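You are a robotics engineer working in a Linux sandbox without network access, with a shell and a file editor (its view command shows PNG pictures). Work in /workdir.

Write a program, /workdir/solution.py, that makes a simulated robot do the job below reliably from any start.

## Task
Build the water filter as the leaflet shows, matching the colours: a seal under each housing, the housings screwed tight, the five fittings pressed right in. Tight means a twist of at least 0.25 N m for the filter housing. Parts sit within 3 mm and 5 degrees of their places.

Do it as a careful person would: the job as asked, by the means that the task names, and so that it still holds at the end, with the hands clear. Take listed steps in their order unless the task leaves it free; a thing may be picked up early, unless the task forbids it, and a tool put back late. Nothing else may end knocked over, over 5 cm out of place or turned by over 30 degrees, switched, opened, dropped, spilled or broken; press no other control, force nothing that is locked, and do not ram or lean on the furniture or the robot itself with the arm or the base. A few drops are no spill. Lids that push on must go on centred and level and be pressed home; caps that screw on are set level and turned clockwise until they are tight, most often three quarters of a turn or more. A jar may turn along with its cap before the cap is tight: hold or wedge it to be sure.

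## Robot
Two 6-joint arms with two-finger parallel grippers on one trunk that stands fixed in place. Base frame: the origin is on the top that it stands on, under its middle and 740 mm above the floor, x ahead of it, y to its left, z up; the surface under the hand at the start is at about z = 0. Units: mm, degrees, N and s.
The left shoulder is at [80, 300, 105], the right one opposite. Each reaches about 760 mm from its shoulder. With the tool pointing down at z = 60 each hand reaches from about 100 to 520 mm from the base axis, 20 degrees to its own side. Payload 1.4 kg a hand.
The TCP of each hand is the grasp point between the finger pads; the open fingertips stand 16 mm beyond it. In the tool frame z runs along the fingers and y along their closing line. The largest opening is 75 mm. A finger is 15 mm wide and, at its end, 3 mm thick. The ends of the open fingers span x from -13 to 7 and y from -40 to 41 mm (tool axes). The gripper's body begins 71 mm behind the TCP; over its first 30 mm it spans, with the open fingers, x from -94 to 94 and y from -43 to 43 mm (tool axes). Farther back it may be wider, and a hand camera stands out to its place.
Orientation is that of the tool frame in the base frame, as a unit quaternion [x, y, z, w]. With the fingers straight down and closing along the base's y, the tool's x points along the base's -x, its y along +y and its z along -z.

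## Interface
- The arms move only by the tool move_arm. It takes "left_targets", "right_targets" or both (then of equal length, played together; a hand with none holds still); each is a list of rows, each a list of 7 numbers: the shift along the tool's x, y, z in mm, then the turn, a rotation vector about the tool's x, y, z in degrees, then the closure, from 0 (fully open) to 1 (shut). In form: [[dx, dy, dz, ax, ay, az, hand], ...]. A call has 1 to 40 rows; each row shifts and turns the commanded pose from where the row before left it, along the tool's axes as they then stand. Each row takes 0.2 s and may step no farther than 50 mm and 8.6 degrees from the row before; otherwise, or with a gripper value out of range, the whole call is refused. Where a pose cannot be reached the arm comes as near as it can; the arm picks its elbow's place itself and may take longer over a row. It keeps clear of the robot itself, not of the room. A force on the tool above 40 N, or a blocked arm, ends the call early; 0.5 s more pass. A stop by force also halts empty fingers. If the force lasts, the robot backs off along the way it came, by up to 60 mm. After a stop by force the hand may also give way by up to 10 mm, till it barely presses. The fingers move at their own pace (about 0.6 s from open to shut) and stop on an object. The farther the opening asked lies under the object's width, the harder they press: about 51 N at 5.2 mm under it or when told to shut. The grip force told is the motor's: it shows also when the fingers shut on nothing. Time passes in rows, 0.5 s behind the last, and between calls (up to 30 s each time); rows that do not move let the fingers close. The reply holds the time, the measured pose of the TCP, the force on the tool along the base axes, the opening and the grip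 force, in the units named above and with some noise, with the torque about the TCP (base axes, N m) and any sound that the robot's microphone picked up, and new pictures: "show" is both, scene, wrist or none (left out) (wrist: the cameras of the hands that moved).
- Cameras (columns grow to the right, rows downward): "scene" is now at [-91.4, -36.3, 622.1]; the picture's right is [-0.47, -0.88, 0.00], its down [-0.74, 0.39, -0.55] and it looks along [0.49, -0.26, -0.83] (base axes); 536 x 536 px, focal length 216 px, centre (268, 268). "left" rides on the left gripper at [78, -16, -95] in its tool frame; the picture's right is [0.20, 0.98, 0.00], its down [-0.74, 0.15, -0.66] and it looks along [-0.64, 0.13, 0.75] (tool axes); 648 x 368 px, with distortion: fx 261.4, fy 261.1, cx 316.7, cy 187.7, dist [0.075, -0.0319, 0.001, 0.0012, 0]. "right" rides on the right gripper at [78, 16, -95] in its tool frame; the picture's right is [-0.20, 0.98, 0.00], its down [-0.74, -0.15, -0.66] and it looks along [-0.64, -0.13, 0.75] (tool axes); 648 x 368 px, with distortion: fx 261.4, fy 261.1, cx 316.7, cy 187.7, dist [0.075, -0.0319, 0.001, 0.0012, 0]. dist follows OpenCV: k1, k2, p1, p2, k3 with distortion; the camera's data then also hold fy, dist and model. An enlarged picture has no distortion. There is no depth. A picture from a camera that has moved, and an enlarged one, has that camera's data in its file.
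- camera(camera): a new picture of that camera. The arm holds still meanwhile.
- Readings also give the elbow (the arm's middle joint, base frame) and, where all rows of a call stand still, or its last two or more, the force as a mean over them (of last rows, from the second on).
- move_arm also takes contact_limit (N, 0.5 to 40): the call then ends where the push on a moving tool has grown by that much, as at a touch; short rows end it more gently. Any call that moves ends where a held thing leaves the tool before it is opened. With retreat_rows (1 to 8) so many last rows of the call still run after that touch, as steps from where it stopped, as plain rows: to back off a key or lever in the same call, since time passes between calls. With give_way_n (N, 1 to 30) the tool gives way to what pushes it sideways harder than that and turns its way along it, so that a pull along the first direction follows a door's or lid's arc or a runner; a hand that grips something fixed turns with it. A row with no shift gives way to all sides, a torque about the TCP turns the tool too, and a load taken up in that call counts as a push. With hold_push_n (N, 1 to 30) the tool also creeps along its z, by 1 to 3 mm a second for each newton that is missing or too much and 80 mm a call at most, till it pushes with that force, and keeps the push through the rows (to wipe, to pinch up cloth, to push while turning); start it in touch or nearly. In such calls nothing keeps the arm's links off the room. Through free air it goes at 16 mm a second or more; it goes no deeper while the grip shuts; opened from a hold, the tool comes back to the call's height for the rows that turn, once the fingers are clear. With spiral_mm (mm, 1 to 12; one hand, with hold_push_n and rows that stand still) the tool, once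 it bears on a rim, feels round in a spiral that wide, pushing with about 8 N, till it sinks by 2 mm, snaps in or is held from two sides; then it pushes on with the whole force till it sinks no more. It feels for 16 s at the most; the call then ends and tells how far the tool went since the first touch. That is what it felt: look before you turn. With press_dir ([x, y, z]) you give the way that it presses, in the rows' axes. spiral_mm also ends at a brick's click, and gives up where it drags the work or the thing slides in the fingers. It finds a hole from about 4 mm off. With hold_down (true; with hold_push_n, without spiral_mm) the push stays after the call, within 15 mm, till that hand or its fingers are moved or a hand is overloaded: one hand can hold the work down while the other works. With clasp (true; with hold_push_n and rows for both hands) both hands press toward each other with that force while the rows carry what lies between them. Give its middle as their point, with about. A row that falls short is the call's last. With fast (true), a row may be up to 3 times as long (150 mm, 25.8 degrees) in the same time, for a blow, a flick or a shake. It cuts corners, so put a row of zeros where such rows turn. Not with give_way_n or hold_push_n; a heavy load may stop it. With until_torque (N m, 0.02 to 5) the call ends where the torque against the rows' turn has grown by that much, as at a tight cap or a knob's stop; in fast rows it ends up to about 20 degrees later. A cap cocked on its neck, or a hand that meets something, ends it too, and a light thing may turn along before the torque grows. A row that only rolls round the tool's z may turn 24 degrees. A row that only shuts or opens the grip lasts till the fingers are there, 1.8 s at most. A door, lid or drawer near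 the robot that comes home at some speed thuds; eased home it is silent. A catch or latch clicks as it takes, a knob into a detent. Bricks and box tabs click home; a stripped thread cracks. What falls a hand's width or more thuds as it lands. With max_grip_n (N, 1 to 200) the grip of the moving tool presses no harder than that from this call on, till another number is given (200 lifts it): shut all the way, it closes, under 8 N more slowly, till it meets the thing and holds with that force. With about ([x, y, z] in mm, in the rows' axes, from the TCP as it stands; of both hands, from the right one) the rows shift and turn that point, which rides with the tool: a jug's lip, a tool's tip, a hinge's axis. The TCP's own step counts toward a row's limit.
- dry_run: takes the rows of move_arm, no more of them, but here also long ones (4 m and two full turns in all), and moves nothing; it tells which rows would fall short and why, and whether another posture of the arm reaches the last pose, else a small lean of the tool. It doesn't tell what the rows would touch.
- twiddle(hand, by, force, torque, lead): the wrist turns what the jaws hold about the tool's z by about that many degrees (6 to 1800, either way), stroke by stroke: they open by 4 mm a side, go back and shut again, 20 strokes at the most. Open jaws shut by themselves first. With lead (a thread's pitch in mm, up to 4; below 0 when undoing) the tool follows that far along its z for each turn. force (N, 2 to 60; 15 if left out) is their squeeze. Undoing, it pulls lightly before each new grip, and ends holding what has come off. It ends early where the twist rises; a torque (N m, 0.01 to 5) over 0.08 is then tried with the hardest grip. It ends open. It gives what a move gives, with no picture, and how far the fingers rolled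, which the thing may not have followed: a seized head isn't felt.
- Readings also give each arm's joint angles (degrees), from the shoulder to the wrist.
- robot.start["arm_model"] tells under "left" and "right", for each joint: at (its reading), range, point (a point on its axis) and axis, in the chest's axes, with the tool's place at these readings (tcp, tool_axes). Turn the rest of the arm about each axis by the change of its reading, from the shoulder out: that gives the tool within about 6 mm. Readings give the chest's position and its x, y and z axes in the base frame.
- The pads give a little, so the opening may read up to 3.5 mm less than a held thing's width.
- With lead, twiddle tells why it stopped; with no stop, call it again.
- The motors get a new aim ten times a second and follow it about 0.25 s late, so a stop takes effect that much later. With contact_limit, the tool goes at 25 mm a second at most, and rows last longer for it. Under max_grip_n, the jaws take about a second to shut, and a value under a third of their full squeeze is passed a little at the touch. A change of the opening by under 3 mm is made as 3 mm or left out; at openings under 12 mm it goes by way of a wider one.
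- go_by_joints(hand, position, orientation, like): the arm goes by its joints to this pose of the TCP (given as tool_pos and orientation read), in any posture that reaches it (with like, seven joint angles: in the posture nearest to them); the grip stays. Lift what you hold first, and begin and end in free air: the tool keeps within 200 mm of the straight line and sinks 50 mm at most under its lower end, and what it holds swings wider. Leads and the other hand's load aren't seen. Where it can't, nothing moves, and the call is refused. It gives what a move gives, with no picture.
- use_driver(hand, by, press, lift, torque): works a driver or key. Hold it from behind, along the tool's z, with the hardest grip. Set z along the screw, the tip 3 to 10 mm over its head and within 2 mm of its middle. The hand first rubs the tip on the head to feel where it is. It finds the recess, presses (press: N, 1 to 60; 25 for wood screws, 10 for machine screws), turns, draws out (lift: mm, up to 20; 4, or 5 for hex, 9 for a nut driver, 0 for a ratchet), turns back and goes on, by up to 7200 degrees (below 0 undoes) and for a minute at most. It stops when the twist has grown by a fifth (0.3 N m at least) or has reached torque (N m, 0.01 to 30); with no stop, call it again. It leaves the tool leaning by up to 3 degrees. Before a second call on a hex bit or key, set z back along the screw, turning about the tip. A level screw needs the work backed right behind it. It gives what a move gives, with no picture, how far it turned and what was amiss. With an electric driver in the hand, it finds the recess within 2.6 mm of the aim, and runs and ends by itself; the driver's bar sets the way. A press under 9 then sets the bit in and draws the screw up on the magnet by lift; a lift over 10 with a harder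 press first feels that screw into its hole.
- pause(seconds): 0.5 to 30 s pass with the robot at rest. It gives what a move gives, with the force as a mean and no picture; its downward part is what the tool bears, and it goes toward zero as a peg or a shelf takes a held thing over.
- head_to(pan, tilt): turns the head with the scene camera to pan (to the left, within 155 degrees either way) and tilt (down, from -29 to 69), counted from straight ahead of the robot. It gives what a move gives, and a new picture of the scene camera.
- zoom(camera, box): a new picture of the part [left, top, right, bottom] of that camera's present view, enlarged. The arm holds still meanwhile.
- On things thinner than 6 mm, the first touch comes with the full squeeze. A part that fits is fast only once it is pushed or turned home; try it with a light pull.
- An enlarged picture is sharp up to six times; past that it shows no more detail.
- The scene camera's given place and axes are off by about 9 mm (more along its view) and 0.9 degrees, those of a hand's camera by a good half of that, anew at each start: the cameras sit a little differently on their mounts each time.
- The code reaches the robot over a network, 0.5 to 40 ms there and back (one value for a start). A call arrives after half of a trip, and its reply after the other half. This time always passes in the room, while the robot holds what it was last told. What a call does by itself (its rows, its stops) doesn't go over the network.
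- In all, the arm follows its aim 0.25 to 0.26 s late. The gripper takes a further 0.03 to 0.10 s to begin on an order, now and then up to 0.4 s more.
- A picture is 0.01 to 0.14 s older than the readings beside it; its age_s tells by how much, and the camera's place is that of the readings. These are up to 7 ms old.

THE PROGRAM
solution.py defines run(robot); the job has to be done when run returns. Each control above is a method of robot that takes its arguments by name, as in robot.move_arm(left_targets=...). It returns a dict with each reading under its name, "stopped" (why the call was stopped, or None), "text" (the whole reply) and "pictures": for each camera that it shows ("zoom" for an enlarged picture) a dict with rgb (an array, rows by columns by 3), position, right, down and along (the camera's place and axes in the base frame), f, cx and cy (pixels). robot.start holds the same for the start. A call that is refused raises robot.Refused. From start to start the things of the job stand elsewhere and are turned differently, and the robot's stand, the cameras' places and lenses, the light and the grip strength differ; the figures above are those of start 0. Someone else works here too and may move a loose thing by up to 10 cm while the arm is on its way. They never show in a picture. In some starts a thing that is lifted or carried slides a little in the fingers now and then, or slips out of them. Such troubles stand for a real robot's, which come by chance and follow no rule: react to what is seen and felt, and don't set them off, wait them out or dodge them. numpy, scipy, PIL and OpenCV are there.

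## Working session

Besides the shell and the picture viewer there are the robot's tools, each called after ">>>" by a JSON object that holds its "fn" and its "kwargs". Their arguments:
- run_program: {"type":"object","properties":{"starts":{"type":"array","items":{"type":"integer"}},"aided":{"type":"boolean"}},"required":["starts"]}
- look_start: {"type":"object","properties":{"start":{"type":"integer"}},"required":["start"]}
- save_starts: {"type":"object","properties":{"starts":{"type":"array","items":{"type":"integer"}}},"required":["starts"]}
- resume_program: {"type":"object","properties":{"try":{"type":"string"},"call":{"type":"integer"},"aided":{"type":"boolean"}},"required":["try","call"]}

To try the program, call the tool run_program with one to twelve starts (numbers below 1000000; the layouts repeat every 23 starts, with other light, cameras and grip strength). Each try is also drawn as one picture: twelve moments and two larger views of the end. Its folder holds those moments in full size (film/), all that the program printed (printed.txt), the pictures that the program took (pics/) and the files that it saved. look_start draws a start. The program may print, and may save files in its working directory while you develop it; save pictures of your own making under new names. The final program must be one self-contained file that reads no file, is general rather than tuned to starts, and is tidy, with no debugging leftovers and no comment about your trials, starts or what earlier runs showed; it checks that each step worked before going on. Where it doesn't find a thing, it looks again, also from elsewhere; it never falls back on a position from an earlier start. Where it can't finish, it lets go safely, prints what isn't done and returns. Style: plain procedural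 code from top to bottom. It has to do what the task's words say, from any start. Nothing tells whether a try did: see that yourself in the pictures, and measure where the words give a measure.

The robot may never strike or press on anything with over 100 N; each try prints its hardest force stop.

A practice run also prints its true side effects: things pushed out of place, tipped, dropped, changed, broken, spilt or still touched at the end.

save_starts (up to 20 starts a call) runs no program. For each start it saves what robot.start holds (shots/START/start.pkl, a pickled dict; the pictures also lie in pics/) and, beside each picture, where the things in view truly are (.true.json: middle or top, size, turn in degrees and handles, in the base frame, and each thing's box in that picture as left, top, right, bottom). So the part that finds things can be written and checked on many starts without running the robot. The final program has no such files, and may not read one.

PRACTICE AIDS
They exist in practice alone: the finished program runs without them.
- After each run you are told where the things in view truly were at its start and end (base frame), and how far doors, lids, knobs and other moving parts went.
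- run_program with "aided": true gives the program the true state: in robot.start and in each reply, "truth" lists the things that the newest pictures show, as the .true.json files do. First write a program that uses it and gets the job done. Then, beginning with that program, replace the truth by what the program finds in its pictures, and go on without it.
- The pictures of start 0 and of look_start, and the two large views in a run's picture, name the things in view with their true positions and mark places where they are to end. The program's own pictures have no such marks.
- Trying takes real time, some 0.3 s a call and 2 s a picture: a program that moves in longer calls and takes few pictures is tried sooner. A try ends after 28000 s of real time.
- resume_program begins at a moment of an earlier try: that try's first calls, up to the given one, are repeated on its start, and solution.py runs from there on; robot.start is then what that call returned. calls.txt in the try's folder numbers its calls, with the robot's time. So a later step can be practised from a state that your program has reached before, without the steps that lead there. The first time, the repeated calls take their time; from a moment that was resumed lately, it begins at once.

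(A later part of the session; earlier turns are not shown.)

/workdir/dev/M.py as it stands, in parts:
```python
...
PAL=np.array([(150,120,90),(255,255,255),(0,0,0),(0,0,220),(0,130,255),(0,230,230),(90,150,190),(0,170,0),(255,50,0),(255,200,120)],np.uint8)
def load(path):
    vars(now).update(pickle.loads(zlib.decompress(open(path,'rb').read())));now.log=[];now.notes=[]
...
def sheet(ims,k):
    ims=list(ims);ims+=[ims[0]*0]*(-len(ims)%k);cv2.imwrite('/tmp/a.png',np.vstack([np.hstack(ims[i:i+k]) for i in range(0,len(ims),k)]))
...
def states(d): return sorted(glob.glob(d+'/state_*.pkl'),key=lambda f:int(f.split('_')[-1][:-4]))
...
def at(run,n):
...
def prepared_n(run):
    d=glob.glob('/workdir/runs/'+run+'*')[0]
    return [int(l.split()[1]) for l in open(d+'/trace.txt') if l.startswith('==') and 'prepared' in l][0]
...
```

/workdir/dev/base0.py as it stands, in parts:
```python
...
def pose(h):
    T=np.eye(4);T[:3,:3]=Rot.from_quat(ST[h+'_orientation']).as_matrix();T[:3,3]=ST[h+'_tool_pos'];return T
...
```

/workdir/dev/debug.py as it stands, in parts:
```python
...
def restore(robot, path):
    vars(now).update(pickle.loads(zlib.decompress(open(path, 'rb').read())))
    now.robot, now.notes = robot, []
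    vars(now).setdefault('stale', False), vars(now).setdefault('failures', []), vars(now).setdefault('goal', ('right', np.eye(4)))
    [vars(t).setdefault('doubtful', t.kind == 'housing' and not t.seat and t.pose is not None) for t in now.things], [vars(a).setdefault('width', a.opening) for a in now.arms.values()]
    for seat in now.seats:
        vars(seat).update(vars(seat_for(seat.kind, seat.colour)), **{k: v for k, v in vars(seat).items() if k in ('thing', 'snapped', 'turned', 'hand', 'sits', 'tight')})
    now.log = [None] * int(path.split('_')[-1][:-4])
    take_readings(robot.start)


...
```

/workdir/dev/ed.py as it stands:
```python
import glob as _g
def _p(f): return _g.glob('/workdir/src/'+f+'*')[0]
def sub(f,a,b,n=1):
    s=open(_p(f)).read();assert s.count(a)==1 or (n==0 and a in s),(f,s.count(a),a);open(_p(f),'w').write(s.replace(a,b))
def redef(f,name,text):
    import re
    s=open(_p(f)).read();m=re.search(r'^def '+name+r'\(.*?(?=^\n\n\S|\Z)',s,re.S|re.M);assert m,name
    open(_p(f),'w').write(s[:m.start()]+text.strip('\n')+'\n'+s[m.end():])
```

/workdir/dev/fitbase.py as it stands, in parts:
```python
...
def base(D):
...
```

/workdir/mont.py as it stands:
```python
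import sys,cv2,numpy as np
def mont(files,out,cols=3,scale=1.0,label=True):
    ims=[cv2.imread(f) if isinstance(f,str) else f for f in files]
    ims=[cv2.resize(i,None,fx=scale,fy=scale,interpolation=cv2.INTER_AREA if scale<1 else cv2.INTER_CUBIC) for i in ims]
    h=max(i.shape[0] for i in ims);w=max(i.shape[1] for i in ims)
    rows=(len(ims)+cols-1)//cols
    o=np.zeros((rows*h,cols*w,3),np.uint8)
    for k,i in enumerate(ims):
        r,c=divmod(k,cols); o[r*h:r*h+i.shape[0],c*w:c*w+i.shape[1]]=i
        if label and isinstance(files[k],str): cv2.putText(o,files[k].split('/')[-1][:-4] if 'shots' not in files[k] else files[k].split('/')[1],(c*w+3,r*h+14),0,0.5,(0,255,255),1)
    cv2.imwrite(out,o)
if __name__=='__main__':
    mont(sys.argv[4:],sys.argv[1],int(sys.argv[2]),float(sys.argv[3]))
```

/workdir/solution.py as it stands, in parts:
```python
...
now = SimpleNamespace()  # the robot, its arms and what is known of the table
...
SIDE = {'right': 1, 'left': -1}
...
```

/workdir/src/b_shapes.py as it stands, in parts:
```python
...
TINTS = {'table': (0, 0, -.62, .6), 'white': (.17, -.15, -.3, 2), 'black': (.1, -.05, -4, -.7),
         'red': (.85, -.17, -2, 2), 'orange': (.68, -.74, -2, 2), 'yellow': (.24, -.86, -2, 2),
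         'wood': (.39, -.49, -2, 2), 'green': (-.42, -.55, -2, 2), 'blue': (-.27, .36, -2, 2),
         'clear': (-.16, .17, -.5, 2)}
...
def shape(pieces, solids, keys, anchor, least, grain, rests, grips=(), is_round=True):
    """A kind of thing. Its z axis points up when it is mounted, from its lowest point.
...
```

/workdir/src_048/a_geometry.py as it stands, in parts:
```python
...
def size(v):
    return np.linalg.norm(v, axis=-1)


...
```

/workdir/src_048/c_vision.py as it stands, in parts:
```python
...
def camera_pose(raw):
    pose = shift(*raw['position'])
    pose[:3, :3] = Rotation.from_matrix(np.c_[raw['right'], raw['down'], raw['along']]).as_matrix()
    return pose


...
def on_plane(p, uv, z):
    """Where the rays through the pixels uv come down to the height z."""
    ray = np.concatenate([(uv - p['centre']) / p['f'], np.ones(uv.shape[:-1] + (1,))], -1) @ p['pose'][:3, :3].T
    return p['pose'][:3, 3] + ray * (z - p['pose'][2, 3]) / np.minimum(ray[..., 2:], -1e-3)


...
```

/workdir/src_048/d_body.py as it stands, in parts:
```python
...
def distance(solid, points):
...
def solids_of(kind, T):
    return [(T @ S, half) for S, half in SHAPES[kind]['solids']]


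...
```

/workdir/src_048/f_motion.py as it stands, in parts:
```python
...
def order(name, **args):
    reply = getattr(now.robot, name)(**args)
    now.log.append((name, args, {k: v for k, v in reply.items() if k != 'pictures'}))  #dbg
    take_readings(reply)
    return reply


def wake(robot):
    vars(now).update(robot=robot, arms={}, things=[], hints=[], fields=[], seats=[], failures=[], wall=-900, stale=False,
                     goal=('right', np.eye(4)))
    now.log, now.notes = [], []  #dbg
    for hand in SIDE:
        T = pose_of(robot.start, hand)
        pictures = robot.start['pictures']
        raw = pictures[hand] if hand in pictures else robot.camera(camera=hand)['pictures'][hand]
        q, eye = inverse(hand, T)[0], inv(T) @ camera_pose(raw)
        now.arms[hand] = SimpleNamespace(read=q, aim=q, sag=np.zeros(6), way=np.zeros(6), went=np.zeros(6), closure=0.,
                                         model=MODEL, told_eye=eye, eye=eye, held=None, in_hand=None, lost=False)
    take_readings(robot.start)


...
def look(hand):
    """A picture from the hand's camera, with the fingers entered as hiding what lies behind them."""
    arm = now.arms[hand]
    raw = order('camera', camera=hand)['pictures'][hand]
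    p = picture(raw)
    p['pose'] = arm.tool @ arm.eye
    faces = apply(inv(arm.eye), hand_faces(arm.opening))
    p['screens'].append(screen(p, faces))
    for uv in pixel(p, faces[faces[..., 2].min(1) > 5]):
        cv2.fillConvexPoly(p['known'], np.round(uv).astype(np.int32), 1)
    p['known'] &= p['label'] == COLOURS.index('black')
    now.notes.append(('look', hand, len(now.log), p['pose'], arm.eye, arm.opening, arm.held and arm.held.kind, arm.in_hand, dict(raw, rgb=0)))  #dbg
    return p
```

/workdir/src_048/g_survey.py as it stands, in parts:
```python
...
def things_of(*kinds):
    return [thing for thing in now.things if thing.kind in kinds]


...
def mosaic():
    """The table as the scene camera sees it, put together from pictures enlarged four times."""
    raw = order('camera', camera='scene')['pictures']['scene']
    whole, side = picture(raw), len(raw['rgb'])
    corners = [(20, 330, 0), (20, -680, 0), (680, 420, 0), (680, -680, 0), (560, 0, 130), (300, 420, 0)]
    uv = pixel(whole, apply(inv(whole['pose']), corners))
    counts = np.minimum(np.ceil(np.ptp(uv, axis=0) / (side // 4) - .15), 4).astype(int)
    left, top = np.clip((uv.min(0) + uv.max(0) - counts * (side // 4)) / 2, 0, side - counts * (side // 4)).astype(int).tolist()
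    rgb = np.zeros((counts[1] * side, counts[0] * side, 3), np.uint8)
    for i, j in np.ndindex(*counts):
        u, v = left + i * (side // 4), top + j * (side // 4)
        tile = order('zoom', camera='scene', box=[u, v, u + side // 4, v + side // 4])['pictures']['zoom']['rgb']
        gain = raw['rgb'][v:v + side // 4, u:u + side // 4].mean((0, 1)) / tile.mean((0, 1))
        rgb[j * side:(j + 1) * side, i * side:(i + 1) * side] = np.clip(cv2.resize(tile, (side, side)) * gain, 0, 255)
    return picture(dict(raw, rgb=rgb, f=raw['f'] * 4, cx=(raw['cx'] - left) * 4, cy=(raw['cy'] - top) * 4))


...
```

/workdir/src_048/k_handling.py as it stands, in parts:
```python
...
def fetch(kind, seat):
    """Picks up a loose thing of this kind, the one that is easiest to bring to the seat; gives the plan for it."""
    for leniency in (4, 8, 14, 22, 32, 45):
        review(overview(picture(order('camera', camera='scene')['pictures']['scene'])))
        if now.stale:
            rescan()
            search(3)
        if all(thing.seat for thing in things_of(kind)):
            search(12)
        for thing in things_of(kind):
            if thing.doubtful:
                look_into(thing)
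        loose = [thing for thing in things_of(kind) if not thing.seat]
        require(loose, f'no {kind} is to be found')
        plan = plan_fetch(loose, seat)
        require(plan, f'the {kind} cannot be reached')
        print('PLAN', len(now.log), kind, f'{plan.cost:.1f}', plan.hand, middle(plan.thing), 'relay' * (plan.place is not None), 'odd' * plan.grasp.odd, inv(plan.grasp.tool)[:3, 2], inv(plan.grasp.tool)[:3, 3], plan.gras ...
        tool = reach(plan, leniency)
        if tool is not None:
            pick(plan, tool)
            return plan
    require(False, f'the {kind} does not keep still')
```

```bash
cd /workdir && for s in 58 54; do n=$(grep -n "done gauge" runs/048_start$s/trace.txt | cut -d: -f1); tail -n +$n runs/048_start$s/trace.txt | grep -E "PLAN|LAY|SEAT|Setback|==|STOP|travel|grip|  at [0-9]* \['" | sed 's/\[ */[/g; s/  */ /g' | head -48 | cut -c1-190; echo; done
```

```text
== 802 done gauge cpu 280 t 1799
PLAN 803 elbow 29.8 right [415.5 -449.2 8.8] relay odd [-0.4 0.9 0.1] [17.6 -23.9 7.1] [0 0 -40]
 travel 807 41.2 [0.1 8.2 5.8]
Setback: the right hand did not get to its place
 at 807 ['complete', 'mount', 'bring', 'fetch', 'reach', 'travel']
PLAN 809 elbow 31.5 right [415.5 -449.2 8.8] relay odd [-0.2 1. -0. ] [6.9 -21.3 13.1] [0 0 -40]
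STOP 811 [-0.9 1.9 -0.1] [-37.2 37.4 -14.6 73.7 20.1 59.2] [-14.6 12.2 -3.9 -3.4 6.7 2.1]
Setback: the right arm was stopped in row 6 (right hand): the arm was blocked
 at 811 ['complete', 'mount', 'bring', 'fetch', 'reach', 'travel', 'drive', 'send']
PLAN 813 elbow 31.7 right [415.5 -449.2 8.8] relay odd [0. 1. -0.1] [7.6 -21.4 13. ] [0 0 -40]
STOP 814 [0.3 0.7 1. ] [-29.3 34. -14.3 74.2 1.3 82.5] [-7. 7.6 -2.4 -3.9 -6. 11.1]
Setback: the right arm was stopped in row 5 (right hand): the arm was blocked
 at 814 ['complete', 'mount', 'bring', 'fetch', 'reach', 'travel', 'drive', 'send']
PLAN 816 elbow 32.1 right [415.5 -449.2 8.8] relay odd [-0.5 0.8 0.3] [18.5 -22.8 1.9] [0 0 -40]
 grip 822 44.4 28.998756 [9.1 3.1 -14.6] [-0.7 9.8 7.2]
Setback: the fingers missed the elbow
 at 824 ['complete', 'mount', 'bring', 'fetch', 'pick']
PLAN 826 elbow 35.1 right [416.9 -452.3 9.1] relay odd [0.2 -1. -0.1] [-9.4 20.7 14.2] [0 0 -40]
STOP 828 [2.8 -2.1 0.7] [-25.8 33.5 -14.2 78.2 18.3 -106.6] [-5.1 6.6 -1.1 -11.7 -7.9 -34.3]
Setback: the right arm was stopped in row 28 (right hand): the force on the tool passed its limit at 40 N (the readings are from after the stop)
 at 828 ['complete', 'mount', 'bring', 'fetch', 'reach', 'travel', 'drive', 'send']
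PLAN 829 elbow 36.8 right [416.9 -452.3 9.1] relay odd [-0.8 0.6 0. ] [19.6 -20.2 10. ] [0 0 -40]
STOP 830 [2.6 -0.4 1.2] [-28.5 37.6 -19.5 70.8 8.7 30.5] [-6.5 12.3 -1.3 -5.5 -3.3 34.6]
Setback: the right arm was stopped in row 16 (right hand): the arm was blocked (forearm on something outside)
 at 830 ['complete', 'mount', 'bring', 'fetch', 'reach', 'travel', 'drive', 'send']
PLAN 832 elbow 37.3 right [416.9 -452.3 9.1] relay odd [-0.2 1. 0. ] [8.3 -20.8 11.2] [0 0 -40]
 grip 836 53.5 40.79677 [10.6 -0.7 -21.9] [1.9 6.4 10. ]
Setback: the fingers missed the elbow
 at 838 ['complete', 'mount', 'bring', 'fetch', 'pick']
PLAN 840 elbow 39.7 right [419. -453.6 8.9] relay odd [0. 1. 0.] [5.5 -20.9 12. ] [0 0 -40]
STOP 841 [-0.5 3.5 -1.8] [-39.6 33.1 -5.9 67.4 21.7 74.1] [-17.4 6.9 4.1 -2.3 8.1 -1.6]
Setback: the right arm was stopped in row 9 (right hand): the arm was blocked (forearm on something outside)
 at 841 ['complete', 'mount', 'bring', 'fetch', 'reach', 'travel', 'drive', 'send']
PLAN 843 elbow 40.9 right [419. -453.6 8.9] relay odd [-0.9 0.1 0.3] [35.2 -11.2 1.4] [0 0 -40]
 travel 845 25.3 [-6.4 9.5 2.1]
Setback: the right hand did not get to its place
 at 845 ['complete', 'mount', 'bring', 'fetch', 'reach', 'travel']
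PLAN 847 elbow 39.4 right [419. -453.6 8.9] relay odd [-0.1 -1. -0. ] [-8.1 21.8 15.4] [0 0 -40]
 travel 849 94.1 [-0.6 27.4 16. ]
Setback: the right hand did not get to its place
 at 849 ['complete', 'mount', 'bring', 'fetch', 'reach', 'travel']
PLAN 851 elbow 40.3 right [419. -453.6 8.9] relay odd [-0.8 0.6 0. ] [20. -20.4 12. ] [0 0 -40]
 travel 853 34.6 [0.7 9.5 7.6]
Setback: the right hand did not get to its place
 at 853 ['complete', 'mount', 'bring', 'fetch', 'reach', 'travel']
PLAN 855 elbow 38.4 right [419. -453.6 8.9] relay odd [0.4 -0.9 -0.1] [-20.5 24.5 16.7] [0 0 -40]
 travel 857 59.6 [-9. 19.3 7.9]
Setback: the right hand did not get to its place

== 796 done gauge cpu 295 t 1788
PLAN 797 elbow 43.5 right [517.4 -385.9 8.9] relay odd [1. -0.1 0. ] [2. -0.4 10.6] [0 0 -40]
 travel 800 7.2 [2.4 0.5 1.4]
 grip 805 8.6 8.22217 [-0.3 0.2 2.1] [1.2 0.8 1.5]
 LAY 807 28.4 [151.2 97.2 8.9] [1. 0.2 0. ]
 travel 808 8.1 [0.3 0.1 0.3]
PLAN 814 elbow 17.4 left [170.6 100.4 8.7] [-0.9 0. -0.5] [26.8 -7.6 28. ] [0 0 -28]
 travel 815 8.9 [0.3 1.8 0.8]
 grip 820 32.0 33 [1.1 0.1 -0.1] [0.7 -0.7 1. ]
SEAT 822 elbow 18.5 315
== 822 held elbow cpu 307 t 1853
Setback: the elbow does not go in
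 at 940 ['insert']
Setback: the elbow has to be brought in anew
 at 942 ['complete', 'mount', 'bring']
SEAT 944 elbow 21.9 330
== 944 held elbow cpu 321 t 2111
Setback: the elbow does not go in
 at 1059 ['insert']
Setback: the elbow has to be brought in anew
 at 1061 ['complete', 'mount', 'bring']
 LAY 1063 32.0 [288.2 24.6 8.9] [0.4 0.9 0. ]
PLAN 1070 elbow 24.5 left [295.7 44.8 8.8] [-0.9 0. -0.5] [26.8 -7.6 28. ] [0 0 -28]
 grip 1078 32.0 33 [-0.6 -0.5 0.2] [0.5 -0.1 3.1]
SEAT 1080 elbow 20.2 315
== 1080 held elbow cpu 350 t 2400
== 1140 mounted elbow cpu 358 t 2527
== 1166 done elbow cpu 361 t 2576
PLAN 1167 spout 6.1 right [297.4 -350.2 32.8] [0.3 0. -1. ] [-14.5 0. 57.1] [0 0 -78]
 grip 1174 8.2 9.4 [0.6 -0.5 -0.2] [-0.8 0.2 0.6]
SEAT 1178 spout 4.8 30
== 1178 held spout cpu 366 t 2603
== 1195 mounted spout cpu 368 t 2641
== 1209 done spout cpu 371 t 2667
PLAN 1210 knob 35.8 right [437.1 -405.9 15. ] relay odd [1. -0.3 -0.1] [-13.3 6.2 12.5] [0 0 -40]
 grip 1217 24.6 24.11575 [1.1 0.3 0. ] [-0.4 0.1 0.7]
 LAY 1219 14.7 [293.5 132. 2.5] [-0.8 0.2 0.5]
PLAN 1226 knob 6.7 right [278.1 142.3 11.7] [-0.7 0. -0.7] [19.8 0. 30.8] [0 0 -33]
 grip 1236 28.9 28 [-0.3 1.5 2.1] [-0.5 3.2 4.1]
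SEAT 1238 knob 9.0 30
== 1238 held knob cpu 382 t 2731
== 1254 mounted knob cpu 385 t 2764
== 1254 done knob cpu 385 t 2764
== 1257 done elbow cpu 387 t 2770
== 1260 done spout cpu 389 t 2776
```

```bash
cd /workdir && cat dev/room.py; python dev/room.py 048_start58:802 048_start56:700; python - <<'EOF'
exec(open('/workdir/dev/M.py').read())
for d in sorted(glob.glob('/workdir/runs/04[358]_*')):
    fs=states(d)
    if fs:
        load(fs[0]);w=now.wall;b=now.base[1,3];r=things_of('rack')[0].pose[1,3];load(fs[-1]);s=int(d.split('start')[1]);print(s%23,s,round(w),round(now.wall),'base',round(b),'rack',round(r))
EOF
```

```text
# usage: room.py RUN:n ... : the room map from above
exec(open('/workdir/dev/M.py').read())
def room_image():
    im=np.full(CELLS.shape[:2]+(3,),255,np.uint8)
    for (top,lean,f),c in zip(now.fields,((90,90,90),(180,220,255),(90,160,255),(0,60,255))): im[f==0]=c
    im[CELLS[...,1]<now.wall]=(200,200,200);im[now.unseen>0]=im[now.unseen>0]*.88
    for h,c in ((3,(0,160,0)),(40,(160,0,0)),(100,(160,0,160))):
        im[np.min([distance(s,CELLS+[0,0,h]) for s in obstacles('right')],0)<0]=c
    im=cv2.resize(im[::-1,::-1][:,90:390],None,fx=3,fy=3,interpolation=0)
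    for t in now.things:
        if t.pose is not None and not t.seat:
            x,y,_=middle(t);cv2.putText(im,t.kind[:3],(int((796-y)/4*3-270),int((796-x)/4*3)),0,.45,(0,0,0),1)
    return im
if __name__=='__main__':
    ims=[]
    for a in sys.argv[1:]:
        run,n=a.split(':');at(run,int(n));im=room_image();cv2.putText(im,a,(5,20),0,.6,(0,0,255),2);ims.append(im)
    sheet(ims,min(len(ims),2))
0 23 -644 -644 base -327 rack -528
1 24 -452 -452 base -118 rack -339
2 25 -652 -652 base -319 rack -541
3 26 -508 -508 base -170 rack -387
4 27 -456 -456 base -109 rack -341
5 28 -548 -548 base -222 rack -450
6 29 -444 -444 base -80 rack -330
7 30 -444 -444 base -123 rack -330
8 31 -436 -436 base -118 rack -321
9 32 -492 -492 base -163 rack -413
10 33 -636 -636 base -311 rack -523
11 34 -440 -440 base -116 rack -325
12 35 -516 -516 base -161 rack -392
13 36 -444 -444 base -92 rack -312
14 37 -448 -448 base -121 rack -346
15 38 -448 -448 base -117 rack -347
16 39 -460 -460 base -110 rack -327
17 40 -660 -660 base -326 rack -543
18 41 -464 -464 base -135 rack -342
19 42 -460 -460 base -149 rack -335
20 43 -540 -540 base -214 rack -421
21 44 -548 -548 base -207 rack -454
22 45 -452 -452 base -118 rack -333
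0 46 -644 -644 base -328 rack -529
1 47 -452 -452 base -118 rack -340
2 48 -652 -652 base -319 rack -541
3 49 -504 -504 base -167 rack -385
4 50 -460 -460 base -111 rack -344
5 51 -548 -548 base -221 rack -451
6 52 -444 -444 base -83 rack -333
7 53 -444 -444 base -121 rack -329
8 54 -432 -432 base -115 rack -319
9 55 -492 -492 base -162 rack -416
10 56 -644 -644 base -318 rack -530
11 57 -440 -440 base -115 rack -325
12 58 -900 -900 base -160 rack -390
```

View /tmp/a.png

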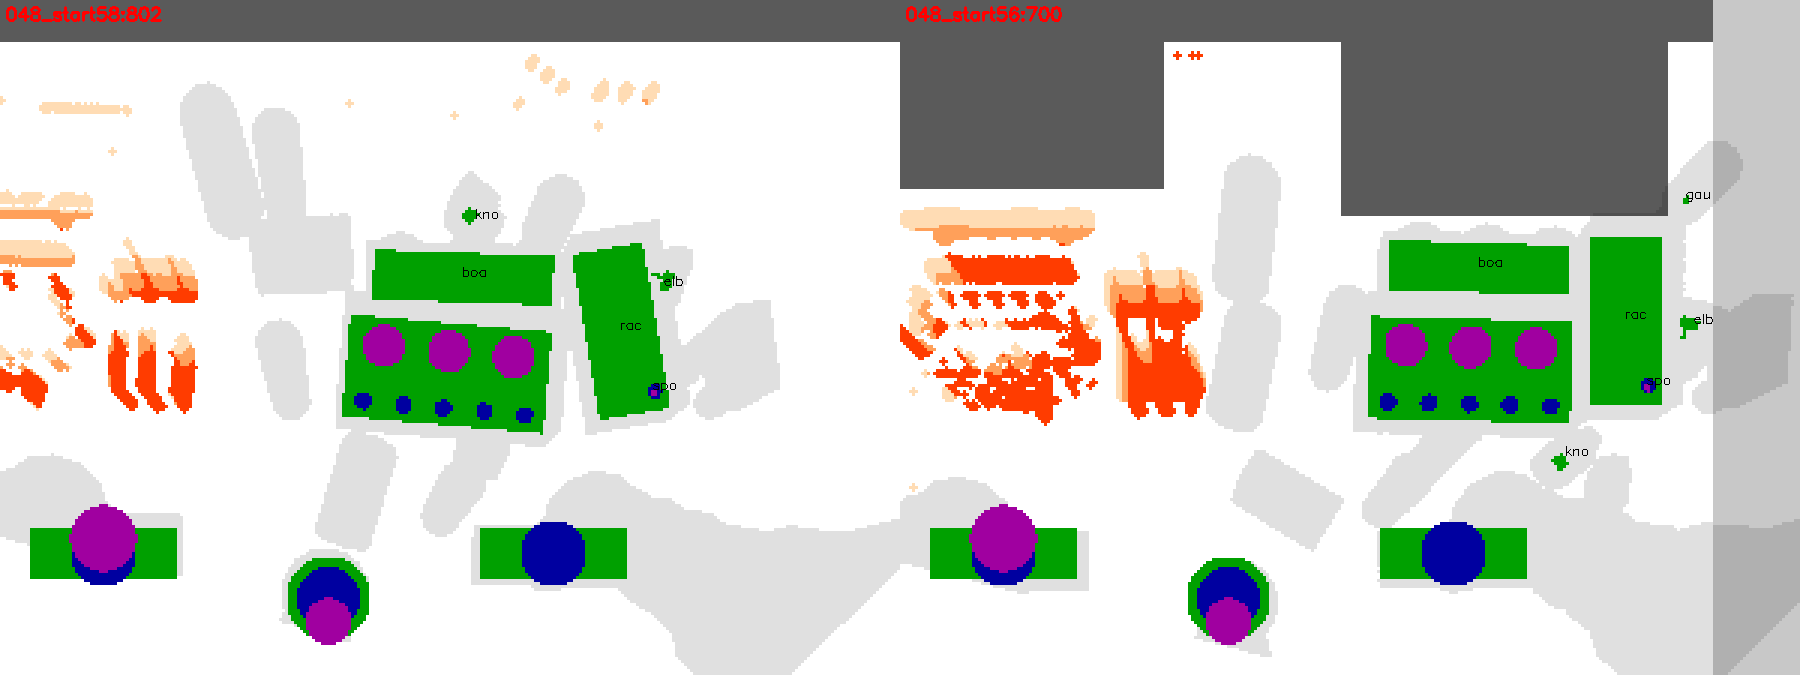

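```bash
cd /workdir && cat > /tmp/t.py <<'EOF'
exec(open('/workdir/dev/M.py').read())
ims=[]
for run in ('048_start58','045_start35'):
    at(run,prepared_n(run));lab=PAL[now.scene['label']];d=glob.glob('/workdir/runs/'+run+'*')[0]
    f=sorted(glob.glob(d+'/pics/*scene.png'))[2];im=cv2.imread(f);print(f,lab.shape)
    ims+=[cv2.resize(im,(700,700)),cv2.resize(lab,(700,700),interpolation=0)]
    log=np.log(cv2.GaussianBlur(im[...,::-1].astype('f'),(0,0),2)+4);t=np.dstack([log[...,0]-log[...,1],log[...,2]-log[...,1],log.max(2)])
    for u,v in ((250,330),(200,200),(330,150),(420,250),(450,330),(270,170)): print((u,v),t[v,u])
sheet(ims,2)
EOF
python /tmp/t.py
```

```text
/workdir/runs/048_start58/pics/008_scene.png (1072, 2144, 3)
(250, 330) [-0.55  0.38  4.8 ]
(200, 200) [-0.2   0.07  4.83]
(330, 150) [-0.24  0.06  4.18]
(420, 250) [-0.2   0.04  4.71]
(450, 330) [-0.25  0.12  4.72]
(270, 170) [-0.25  0.1   4.91]
/workdir/runs/045_start35/pics/008_scene.png (1072, 1608, 3)
(250, 330) [-0.5   0.25  5.16]
(200, 200) [-0.35  0.1   4.9 ]
(330, 150) [-0.24  0.01  4.68]
(420, 250) [-0.13 -0.06  5.01]
(450, 330) [-0.24  0.04  4.06]
(270, 170) [-0.19 -0.01  5.1 ]
```

View /tmp/a.png

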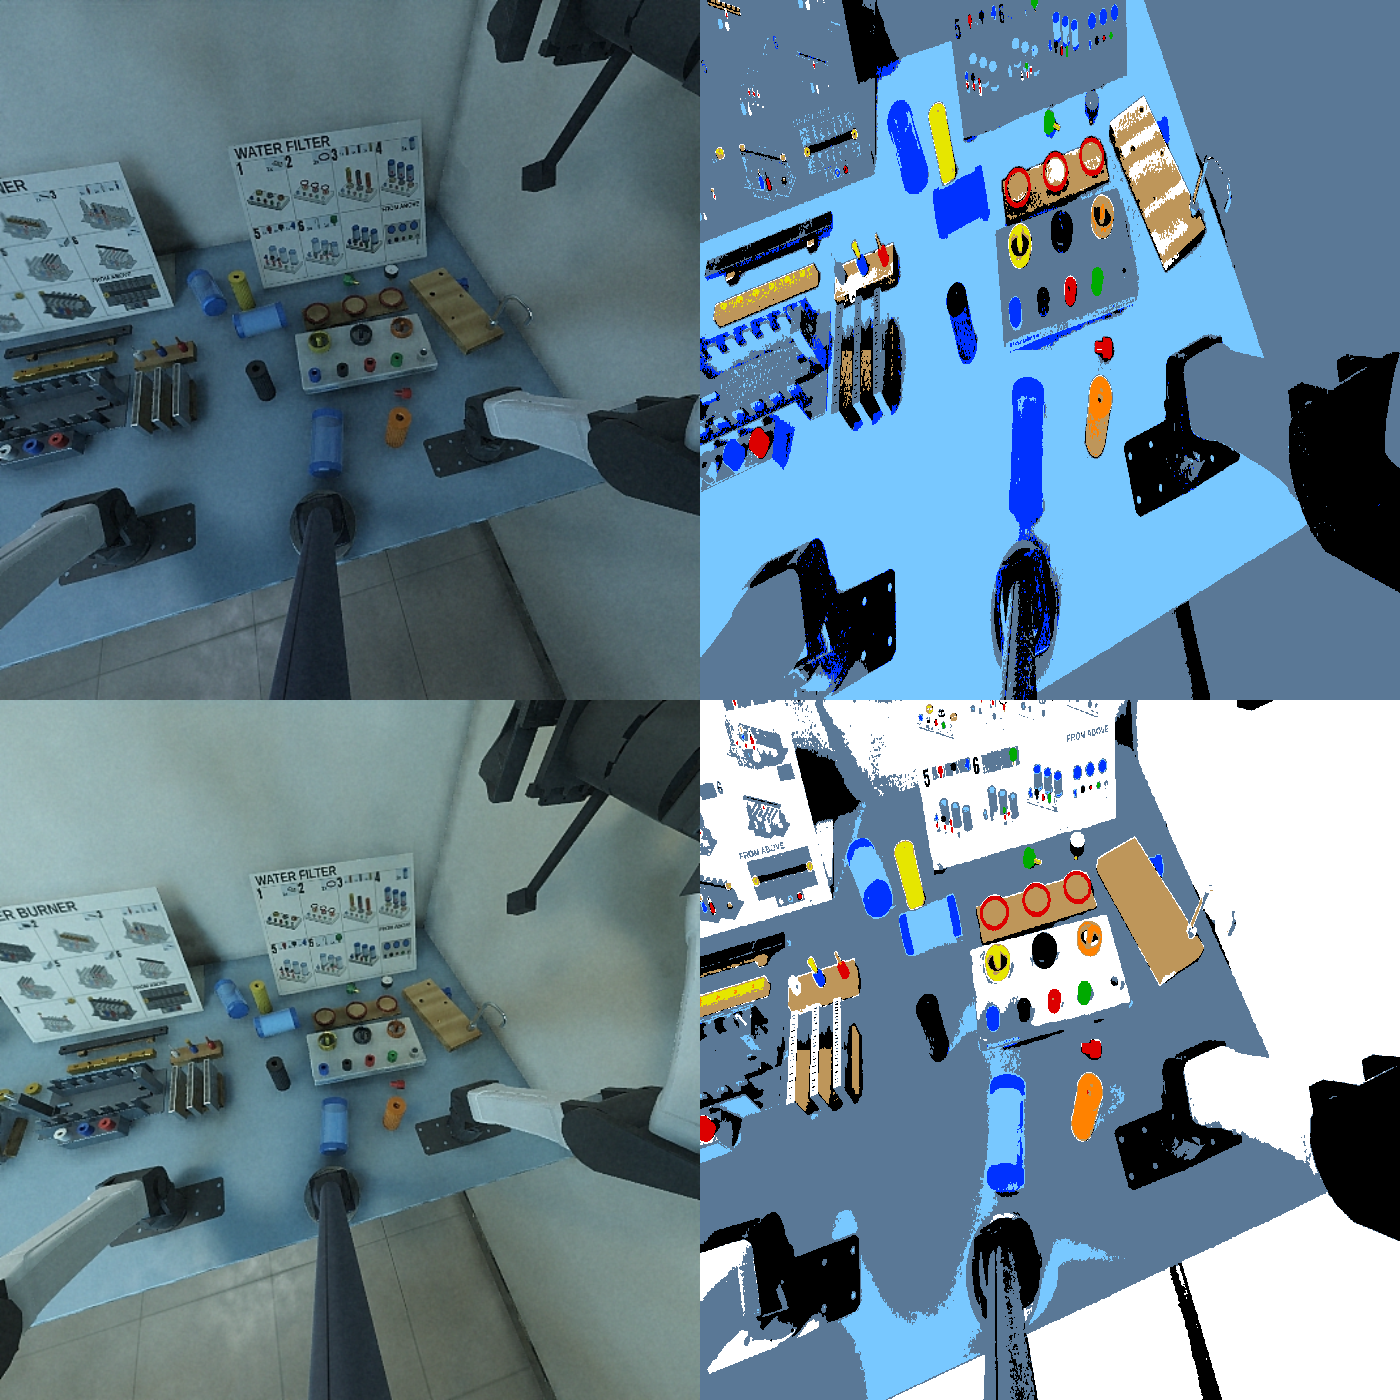

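```bash
cd /workdir && cat > dev/tints.py <<'EOF'
exec(open('/workdir/dev/M.py').read());cv2.setNumThreads(1)
def geo(raw,base):
    log=np.log(cv2.GaussianBlur(raw['rgb'].astype('f'),(0,0),1)[::4,::4]+4);t=np.dstack([log[...,0]-log[...,1],log[...,2]-log[...,1],log.max(2)])
    p=dict(f=raw['f'],centre=np.array([raw['cx'],raw['cy']]),pose=camera_pose(raw));uv=np.mgrid[:t.shape[0],:t.shape[1]][::-1].transpose(1,2,0)*4.
    s=on_plane(p,uv,15);ok=(s[...,0]>60)&(s[...,0]<520)&(s[...,1]>-420)&(s[...,1]<200)&(distance(solids_of('base',base)[0],s)>40)&(t[...,2]>4.1)
    if ok.mean()<.05: return None
    x=t[ok];m=np.median(x,0)
    for _ in range(4): m=np.median(x[size(x[:,:2]-m[:2])<.1],0) if (size(x[:,:2]-m[:2])<.1).any() else m
    return m
for d in sorted(glob.glob('/workdir/runs/04[58]_*')):
    load(states(d)[0]);log,notes=pickle.load(open(d+'/log.pkl','rb'));out=d[-2:]
    looks=[n for n in notes if n[0]=='look'];files=sorted(glob.glob(d+'/pics/*_right.png')+glob.glob(d+'/pics/*_left.png'),key=lambda f:int(f.split('/')[-1].split('_')[0]))[-len(looks):]
    im=cv2.imread(sorted(glob.glob(d+'/pics/*scene.png'))[2])[...,::-1];P=now.scene['pose']
    out+=' scene '+str(geo(dict(rgb=im,f=now.scene['f']/4,cx=268,cy=268,position=P[:3,3],right=P[:3,0],down=P[:3,1],along=P[:3,2]),now.base))
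    for h in SIDE:
        ms=[geo(dict(n[8],rgb=cv2.imread(fn)[...,::-1]),now.base) for n,fn in zip(looks,files) if n[1]==h and n[6]!='housing'];ms=np.array([m for m in ms if m is not None])
        out+=f' {h[0]} {np.median(ms,0)} {(np.quantile(ms[:,:2],[.05,.95],0)-np.median(ms[:,:2],0)).T.ravel()}'
    print(out)
EOF
python dev/tints.py
```

```text
35 scene [-0.32  0.09  4.91] r [-0.34  0.1   4.87] [-0.07  0.36 -0.45  0.05] l [-0.18 -0.01  4.94] [-0.05  0.04 -0.01  0.03]
36 scene [-0.29  0.12  4.69] r [-0.28  0.1   4.66] [-0.03  0.38 -0.48  0.02] l [-0.25  0.08  4.7 ] [-0.05  0.03 -0.01  0.03]
37 scene [-0.25  0.09  4.86] r [-0.22  0.08  4.89] [-0.04  0.33 -0.43  0.02] l [-0.26  0.1   4.77] [-0.06  0.04 -0.04  0.04]
38 scene [-0.31  0.15  4.67] r [-0.29  0.15  4.71] [-0.03  0.39 -0.46  0.01] l [-0.29  0.13  4.72] [-0.02  0.02 -0.01  0.01]
39 scene [-0.26  0.12  4.81] r [-0.3   0.11  4.61] [-0.03  0.38 -0.43  0.02] l [-0.27  0.1   4.81] [-0.06  0.04 -0.02  0.04]
40 scene [-0.27  0.1   4.85] r [-0.28  0.07  4.85] [-0.17  0.07 -0.01  0.11] l [-0.28  0.09  4.86] [-0.04  0.04 -0.01  0.02]
41 scene [-0.3   0.13  4.7 ] r [-0.29  0.11  4.63] [-0.02  0.35 -0.44  0.01] l [-0.3   0.11  4.7 ] [-0.05  0.14 -0.13  0.03]
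42 scene [-0.24  0.09  4.66] r [-0.23  0.1   4.7 ] [-0.03  0.16 -0.13  0.02] l [-0.27  0.13  4.69] [-0.04  0.03 -0.02  0.04]
43 scene [-0.23  0.08  4.62] r [-0.3   0.11  4.86] [-0.05  0.37 -0.45  0.05] l [-0.26  0.11  4.68] [-0.09  0.05 -0.03  0.06]
44 scene [-0.29  0.11  4.91] r [-0.31  0.09  4.92] [-0.03  0.06 -0.01  0.02] l [-0.24  0.06  4.79] [-0.04  0.02 -0.01  0.01]
45 scene [-0.25  0.08  4.94] r [-0.27  0.1   4.86] [-0.03  0.36 -0.45  0.02] l [-0.27  0.09  4.89] [-0.05  0.1  -0.15  0.03]
46 scene [-0.25  0.1   4.61] r [-0.28  0.13  4.66] [-0.03  0.06 -0.02  0.02] l [-0.22  0.09  4.6 ] [-0.01  0.01 -0.    0.01]
47 scene [-0.26  0.09  4.84] r [-0.23  0.07  4.71] [-0.03  0.36 -0.45  0.01] l [-0.28  0.11  4.65] [-0.03  0.04 -0.02  0.02]
48 scene [-0.25  0.11  4.7 ] r [-0.23  0.16  4.92] [-0.05  0.18 -0.14  0.04] l [-0.23  0.09  4.72] [-0.03  0.04 -0.02  0.02]
49 scene [-0.26  0.12  4.79] r [-0.24  0.09  4.78] [-0.03  0.38 -0.45  0.02] l [-0.26  0.11  4.85] [-0.03  0.05 -0.03  0.02]
50 scene [-0.3   0.11  4.71] r [-0.26  0.05  4.65] [-0.02  0.03 -0.01  0.02] l [-0.28  0.1   4.7 ] [-0.02  0.05 -0.02  0.03]
51 scene [-0.24  0.12  4.63] r [-0.3   0.11  4.64] [-0.04  0.05 -0.04  0.03] l [-0.28  0.09  4.69] [-0.04  0.03 -0.01  0.04]
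52 scene [-0.31  0.1   4.44] r [-0.3   0.07  4.56] [-0.04  0.36 -0.39  0.03] l [-0.27  0.07  4.8 ] [-0.05  0.26 -0.44  0.03]
53 scene [-0.32  0.12  4.69] r [-0.31  0.09  4.67] [-0.02  0.37 -0.46  0.01] l [-0.28  0.09  4.74] [-0.05  0.02 -0.01  0.03]
54 scene [-0.17  0.05  4.53] r [-0.28  0.12  4.77] [-0.03  0.35 -0.44  0.02] l [-0.25  0.06  4.39] [-0.06  0.11 -0.08  0.05]
55 scene None r [-0.27  0.11  4.86] [-0.03  0.25 -0.25  0.02] l [-0.27  0.08  4.88] [-0.06  0.04 -0.03  0.04]
56 scene [-0.2   0.07  4.65] r [-0.24  0.07  4.7 ] [-0.03  0.39 -0.49  0.03] l [-0.31  0.11  4.7 ] [-0.05  0.03 -0.02  0.04]
57 scene [-0.23  0.07  4.63] r [-0.27  0.09  4.79] [-0.04  0.35 -0.45  0.02] l [-0.25  0.09  5.12] [-0.09  0.24 -0.33  0.06]
58 scene [-0.39  0.2   4.73] r [-0.29  0.11  4.56] [-0.02  0.38 -0.47  0.02] l [-0.25  0.07  4.68] [-0.03  0.03 -0.01  0.02]
```

```bash
cd /workdir && cat > /tmp/e.py <<'EOF'
exec(open('/workdir/dev/ed.py').read())
redef('c','picture','''def table_tint(p, tint, earlier):
    """The table's colour in a picture, sought near that of the camera's earlier pictures; each adds its own, from where the table is."""
    def commonest(start):
        mode = start
        for _ in range(3):
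            like = (size(some[:, :2] - mode[:2]) < .1) & (some[:, 2] > 4.1)
            mode = (3 * np.median(some[like], 0) + start) / 4 if like.mean() > .06 else mode
        return mode

    some = tint[::4, ::4].reshape(-1, 3)
    x, y, _ = on_plane(p, np.mgrid[:tint.shape[0]:4, :tint.shape[1]:4].reshape(2, -1).T[:, ::-1], 0).T
    there = some[(abs(x - 290) < 230) & (abs(y + 110) < 310) & (some[:, 2] > 4.1) & (some[:, 0] < -.05)]
    if len(there) > .05 * len(some):
        earlier.append(commonest(np.median(there[np.argsort(there[:, 0] - there[:, 1])[len(there) // 5:len(there) // 2]], 0)))
    return commonest(np.median(earlier or [(-.28, .11, 4.7)], 0)).astype('f')


def picture(raw, camera):
    """An undistorted picture with a colour label for each pixel; 'busy' marks edges and 'known' what has been accounted for."""
    rgb, f, centre = raw['rgb'], raw['f'], np.array([raw['cx'], raw['cy']]) - .5
    if 'dist' in raw:
        lens, ideal = (np.array([[f, 0, centre[0]], [0, fy, centre[1]], [0, 0, 1]]) for fy in (raw['fy'], f))
        maps = cv2.initUndistortRectifyMap(lens, np.array(raw['dist'], float), None, ideal, rgb.shape[1::-1], cv2.CV_32FC1)
        rgb = cv2.remap(rgb, *maps, cv2.INTER_CUBIC, borderMode=cv2.BORDER_REPLICATE)
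    image = cv2.GaussianBlur(rgb.astype('f'), (0, 0), .7)
    p = dict(image=image, f=f, centre=centre, pose=camera_pose(raw), screens=[])
    log = np.log(cv2.GaussianBlur(image, (0, 0), .7) + 4)
    tint = np.dstack([log[..., 0] - log[..., 1], log[..., 2] - log[..., 1], log.max(2)])
    u, v, light = cv2.split(tint - table_tint(p, tint, now.tints.setdefault(camera, [])))
    label, best = np.zeros(u.shape, np.uint8), np.full(u.shape, np.inf, 'f')
    for k, (u0, v0, dark, bright) in enumerate(TINTS.values()):
        miss = (u - u0) ** 2 + (v - v0) ** 2 + (light - np.clip(light, dark, bright)) ** 2
        label[miss < best] = k
        best = np.minimum(best, miss)
    steep = np.sqrt((cv2.Sobel(image, -1, 1, 0) ** 2 + cv2.Sobel(image, -1, 0, 1) ** 2).sum(2)) / 8
    busy = cv2.GaussianBlur(np.clip((steep - 1.5 * np.median(steep)) / 3, 0, 1), (0, 0), 1)
    return dict(p, label=label, busy=busy, known=np.zeros_like(label), shadow=np.zeros_like(label))
''')
sub('f',"p = picture(raw)","p = picture(raw, hand)")
sub('f',"seats=[], failures=[],","seats=[], failures=[], tints={},")
sub('g',"whole, side = picture(raw), len(raw['rgb'])","whole, side = picture(raw, 'scene'), len(raw['rgb'])")
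sub('g',"cy=(raw['cy'] - top) * 4))","cy=(raw['cy'] - top) * 4), 'scene')")
sub('k',"picture(order('camera', camera='scene')['pictures']['scene'])","picture(order('camera', camera='scene')['pictures']['scene'], 'scene')")
EOF
python /tmp/e.py; cat >> dev/M.py <<'EOF'
now.tints={};_picture=picture
def picture(raw,camera=None): return _picture(raw,camera or raw['rgb'].shape[0]==368 and ('l' if 0 else 'h'))
EOF
sed -i "s/vars(now).setdefault('stale', False),/vars(now).setdefault('stale', False), vars(now).setdefault('tints', {}),/" dev/debug.py
f() { n=$(grep -n "$2" runs/048_start$1/trace.txt | head -1 | cut -d: -f1); tail -n +$n runs/048_start$1/trace.txt | grep -vE "^   at|drift" | sed 's/\[ */[/g; s/  */ /g' | head -$3 | cut -c1-170; echo; }; f 55 "held bung" 60; f 56 "done bung" 30
```

```text
== 705 held bung cpu 159 t 1463
 held 708 0.43 [-0.2 -0.2 -0.2] 0.2 19.8
 off 708 base 0.60 [0.3 1.2 1.1] [0.4 -1.3 28.9] [-0.3 -0. ] [0.1 2.5 0.1]
 held 710 0.38 [0.3 -0.4 -0.2] 0.2 19.8
 off 710 base 0.56 [0.4 1.1 1. ] [1. -0.9 23.4] [0.3 0.2] [-0.4 0.2 1.5]
 held 713 0.46 [0.2 0.5 -0.6] 0.2 19.8
 off 713 base 0.54 [-0.8 2.7 0.2] [0.7 0.2 3. ] [0.3 -0.4] [-2.3 1.8 13.7]
 push 714 16 False [0.6 -0.4 -2. ] [-0.9 0.9 18.1]
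 push 715 20 False [-0.6 -0.6 -1.5] [-1.4 0.4 23.2]
 push 716 25 False [-1.2 1. 1.3] [-3.4 -0.4 25.7]
 push 717 30 False [-1. 0.1 0.1] [0.2 -0.2 25.7]
 push 718 34 False [-1.9 1. 1.9] [-0.9 0.5 29.8]
 push 719 38 False [-2.3 1.3 2.5] [0.5 -0.9 30.9]
 measured 723 0.23 base 0.62 [0. 0. -2.4 -0.1 -0. -135.3] True
 measured 725 0.36 base 0.75 [0. 0. -1.7 -0.1 -0.1 -139.3] True
 measured 727 0.24 base 0.71 [-0. 0. 1.9 0. -0.1 -142.4] True
 measured 729 0.30 base 0.81 [-0. -0. 10.3 0. 0.1 -139.2] True
== 729 mounted bung cpu 161 t 1506
PRESS 729 1.4 right [-0. 0. -1.] [0. 0. 35.]
 push 736 16 False [-1.4 1.7 -1. ] [-2.5 -0.1 21.2]
 push 737 20 False [-1.5 3.8 1.5] [-1.9 2.4 24. ]
 push 738 25 False [-1.7 3.1 2. ] [-2.7 1.5 23.7]
 push 739 30 False [-1.7 3.8 2.6] [-2.5 2.4 23.9]
 push 740 34 False [-1.9 4. 3.1] [-3.3 2.2 28.3]
 push 741 38 False [-2.3 4. 3.2] [0.1 1.1 32.5]
 measured 745 0.32 base 0.53 [-0. -0. 5.5 -0. 0. -141. ] True
 measured 747 0.26 base 0.75 [-0. -0.1 12.5 -0. -0.1 -138.5] True
 measured 749 0.26 base 0.80 [-0. -0. 4.8 -0.1 0. -139.6] True
 measured 751 0.51 base 0.88 [-0.1 -0.1 5.7 0.4 0.2 -141.6] True
Setback: the bung is not pressed home
PRESS 751 4.6 left [0.2 0. -1. ] [-3.8 0. 27.7]
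 push 763 16 False [-4.6 -0. 2.2] [1.3 -3. 15. ]
 push 764 20 False [-7.5 -0.6 3.2] [-2.3 3.4 18.7]
 push 765 25 False [-7.9 -0.7 3.7] [-1.8 1.5 21.2]
 push 766 30 False [-9.1 -0.9 5.9] [-1.9 -0.7 25.1]
 push 767 34 False [-10.9 -1.2 12. ] [-2.8 1.3 28.1]
STOP 768 [0.6 -3.8 4.7] [-76.4 57.7 -26.2 77.2 -6.4 108.3] [0.9 12.4 7.1 6. -15.2 -0.9]
Setback: the left arm was stopped in row 4 (left hand): the arm was blocked
PRESS 771 5.3 right [-0. 0. -1.] [0. 0. 35.]
 push 781 16 False [-1.3 1.4 -2.3] [-1.9 1.2 21.3]
 push 782 20 False [-1.4 3.2 0.1] [-0.6 0.8 25.1]
 push 783 25 False [-1.5 3.5 1.3] [-1.2 3.1 26.8]
 push 784 30 False [-1.5 3.6 1.8] [-2. 3.9 27.4]
 push 785 34 False [-1.9 3.6 2. ] [-1.1 3.1 29.2]
 push 786 38 False [-2.5 3.9 2.3] [0.4 1.3 32.9]
 measured 790 0.22 base 0.59 [-0. 0. 0.7 0. -0.1 -141.2] True
 measured 792 0.32 base 0.77 [0. -0. -0.8 0. 0. -139. ] True
 measured 794 0.19 base 0.77 [0. 0. -1.8 -0. 0. -136.8] True
 measured 796 0.21 base 0.81 [-0. -0. 6.3 -0. -0. -142.3] True
Setback: the bung is not pressed home
PRESS 797 9.4 left [-0.5 0. -0.9] [12.5 0. 34.2]
 push 804 16 False [4.3 -0.3 -0.1] [-0.8 3.3 13. ]
 push 805 20 False [7.9 0.4 -0.2] [-2.3 -0.6 16. ]
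 push 806 25 False [9.4 0.3 1.4] [-1.9 1. 21.5]
 push 807 30 False [12.1 1.3 3.5] [-2.1 1.7 24.5]
 push 808 34 False [14.7 1.3 6.6] [-2.8 0.9 28.3]
STOP 809 [1.2 -1.5 2.6] [-73.8 56.4 -27.5 72. 16.8 -66.3] [0.9 12.4 7.3 8.1 -10.4 -0.4]
Setback: the left arm was stopped in row 3 (left hand): the arm was blocked
PRESS 812 9.4 right [-0. 0. -1.] [0. 0. 35.]
 push 820 16 False [-1.6 3.6 -2. ] [-3.5 1.2 24.5]

== 646 done bung cpu 116 t 1336
PLAN 647 gauge 35.5 right [531.7 -610.7 18.4] relay odd [-0.3 -0.5 -0.8] [-4.4 13.6 35.7] [0 0 -40]
 seen 651 gauge 0.81 0.93 [543.5 -609.6 14.2] [11.8 1.1 -4.2] [-0. -0. 1.] -4.3
PLAN 652 gauge 54.4 right [543.5 -609.6 18.5] relay odd [-0.4 -0.5 -0.7] [-7.3 18.5 37.6] [0 0 -40]
 seen 656 gauge 0.77 0.90 [540.5 -608.9 15.9] [-3. 0.7 -2.6] [-0. -0. 1.] -2.6
 at 659 [0.7 -0. -2.1] [-3.2 2. 0.2]
 grip 660 0.0 26.345974 [0.4 -1.8 -2.2] [-2.8 1.1 0. ]
Setback: the fingers missed the gauge
PLAN 664 gauge 45.8 right [540.5 -608.9 18.5] relay odd [-0.3 -0.6 -0.8] [-8.6 13.1 36.9] [0 0 -40]
 seen 667 gauge 0.44 0.90 [504.8 -564.8 43. ] [-35.7 44.1 24.5] [-1. 0. -0.] 0.1
 seen 669 gauge 0.34 0.88 [511.3 -561.2 24.5] [-29.2 47.7 6. ] [-0. -0. 1.] 5.9
 search 682 right ['gauge'] [162.2 -465.2 8.3] 109 of 704
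 search 684 right ['gauge'] [292.1 52.5 8. ] 141 of 757
 search 686 right ['gauge'] [67.9 -408.5 9.8] 169 of 684
 search 688 right ['gauge'] [120.9 -410. 9.3] 264 of 955
 search 690 left ['gauge'] [294.8 192.3 8. ] 148 of 809
 search 693 left ['gauge'] [394. 43.6 8. ] 117 of 730
 search 695 right ['gauge'] [467.7 -538.3 8. ] 83 of 666
 search 700 right ['gauge'] [76.4 -426.7 8.8] 94 of 613
 search 702 left ['gauge'] [296.8 -53.7 9.1] 71 of 575
 search 705 left ['gauge'] [166.9 -223. 16.8] 66 of 586
 BASE MOVED 707 0.63 [-2.9 -3.8 -0.3 -0.4 -0.6 -0.1]
 search 707 right ['gauge'] [328.5 -104.4 15.5] 44 of 529
 search 710 right ['gauge'] [456.2 -336. 8.2] 99 of 553
 search 712 right ['gauge'] [511.1 54.4 8. ] 37 of 469
 search 714 left ['gauge'] [427.7 219.5 8. ] 78 of 460
 search 717 right ['gauge'] [354.4 -560.6 8.8] 49 of 403
Setback: no gauge is to be found
 search 721 right ['gauge'] [282.2 -472.1 8.4] 254 of 2075
 search 723 right ['gauge'] [318.7 82.9 8. ] 401 of 2013
```

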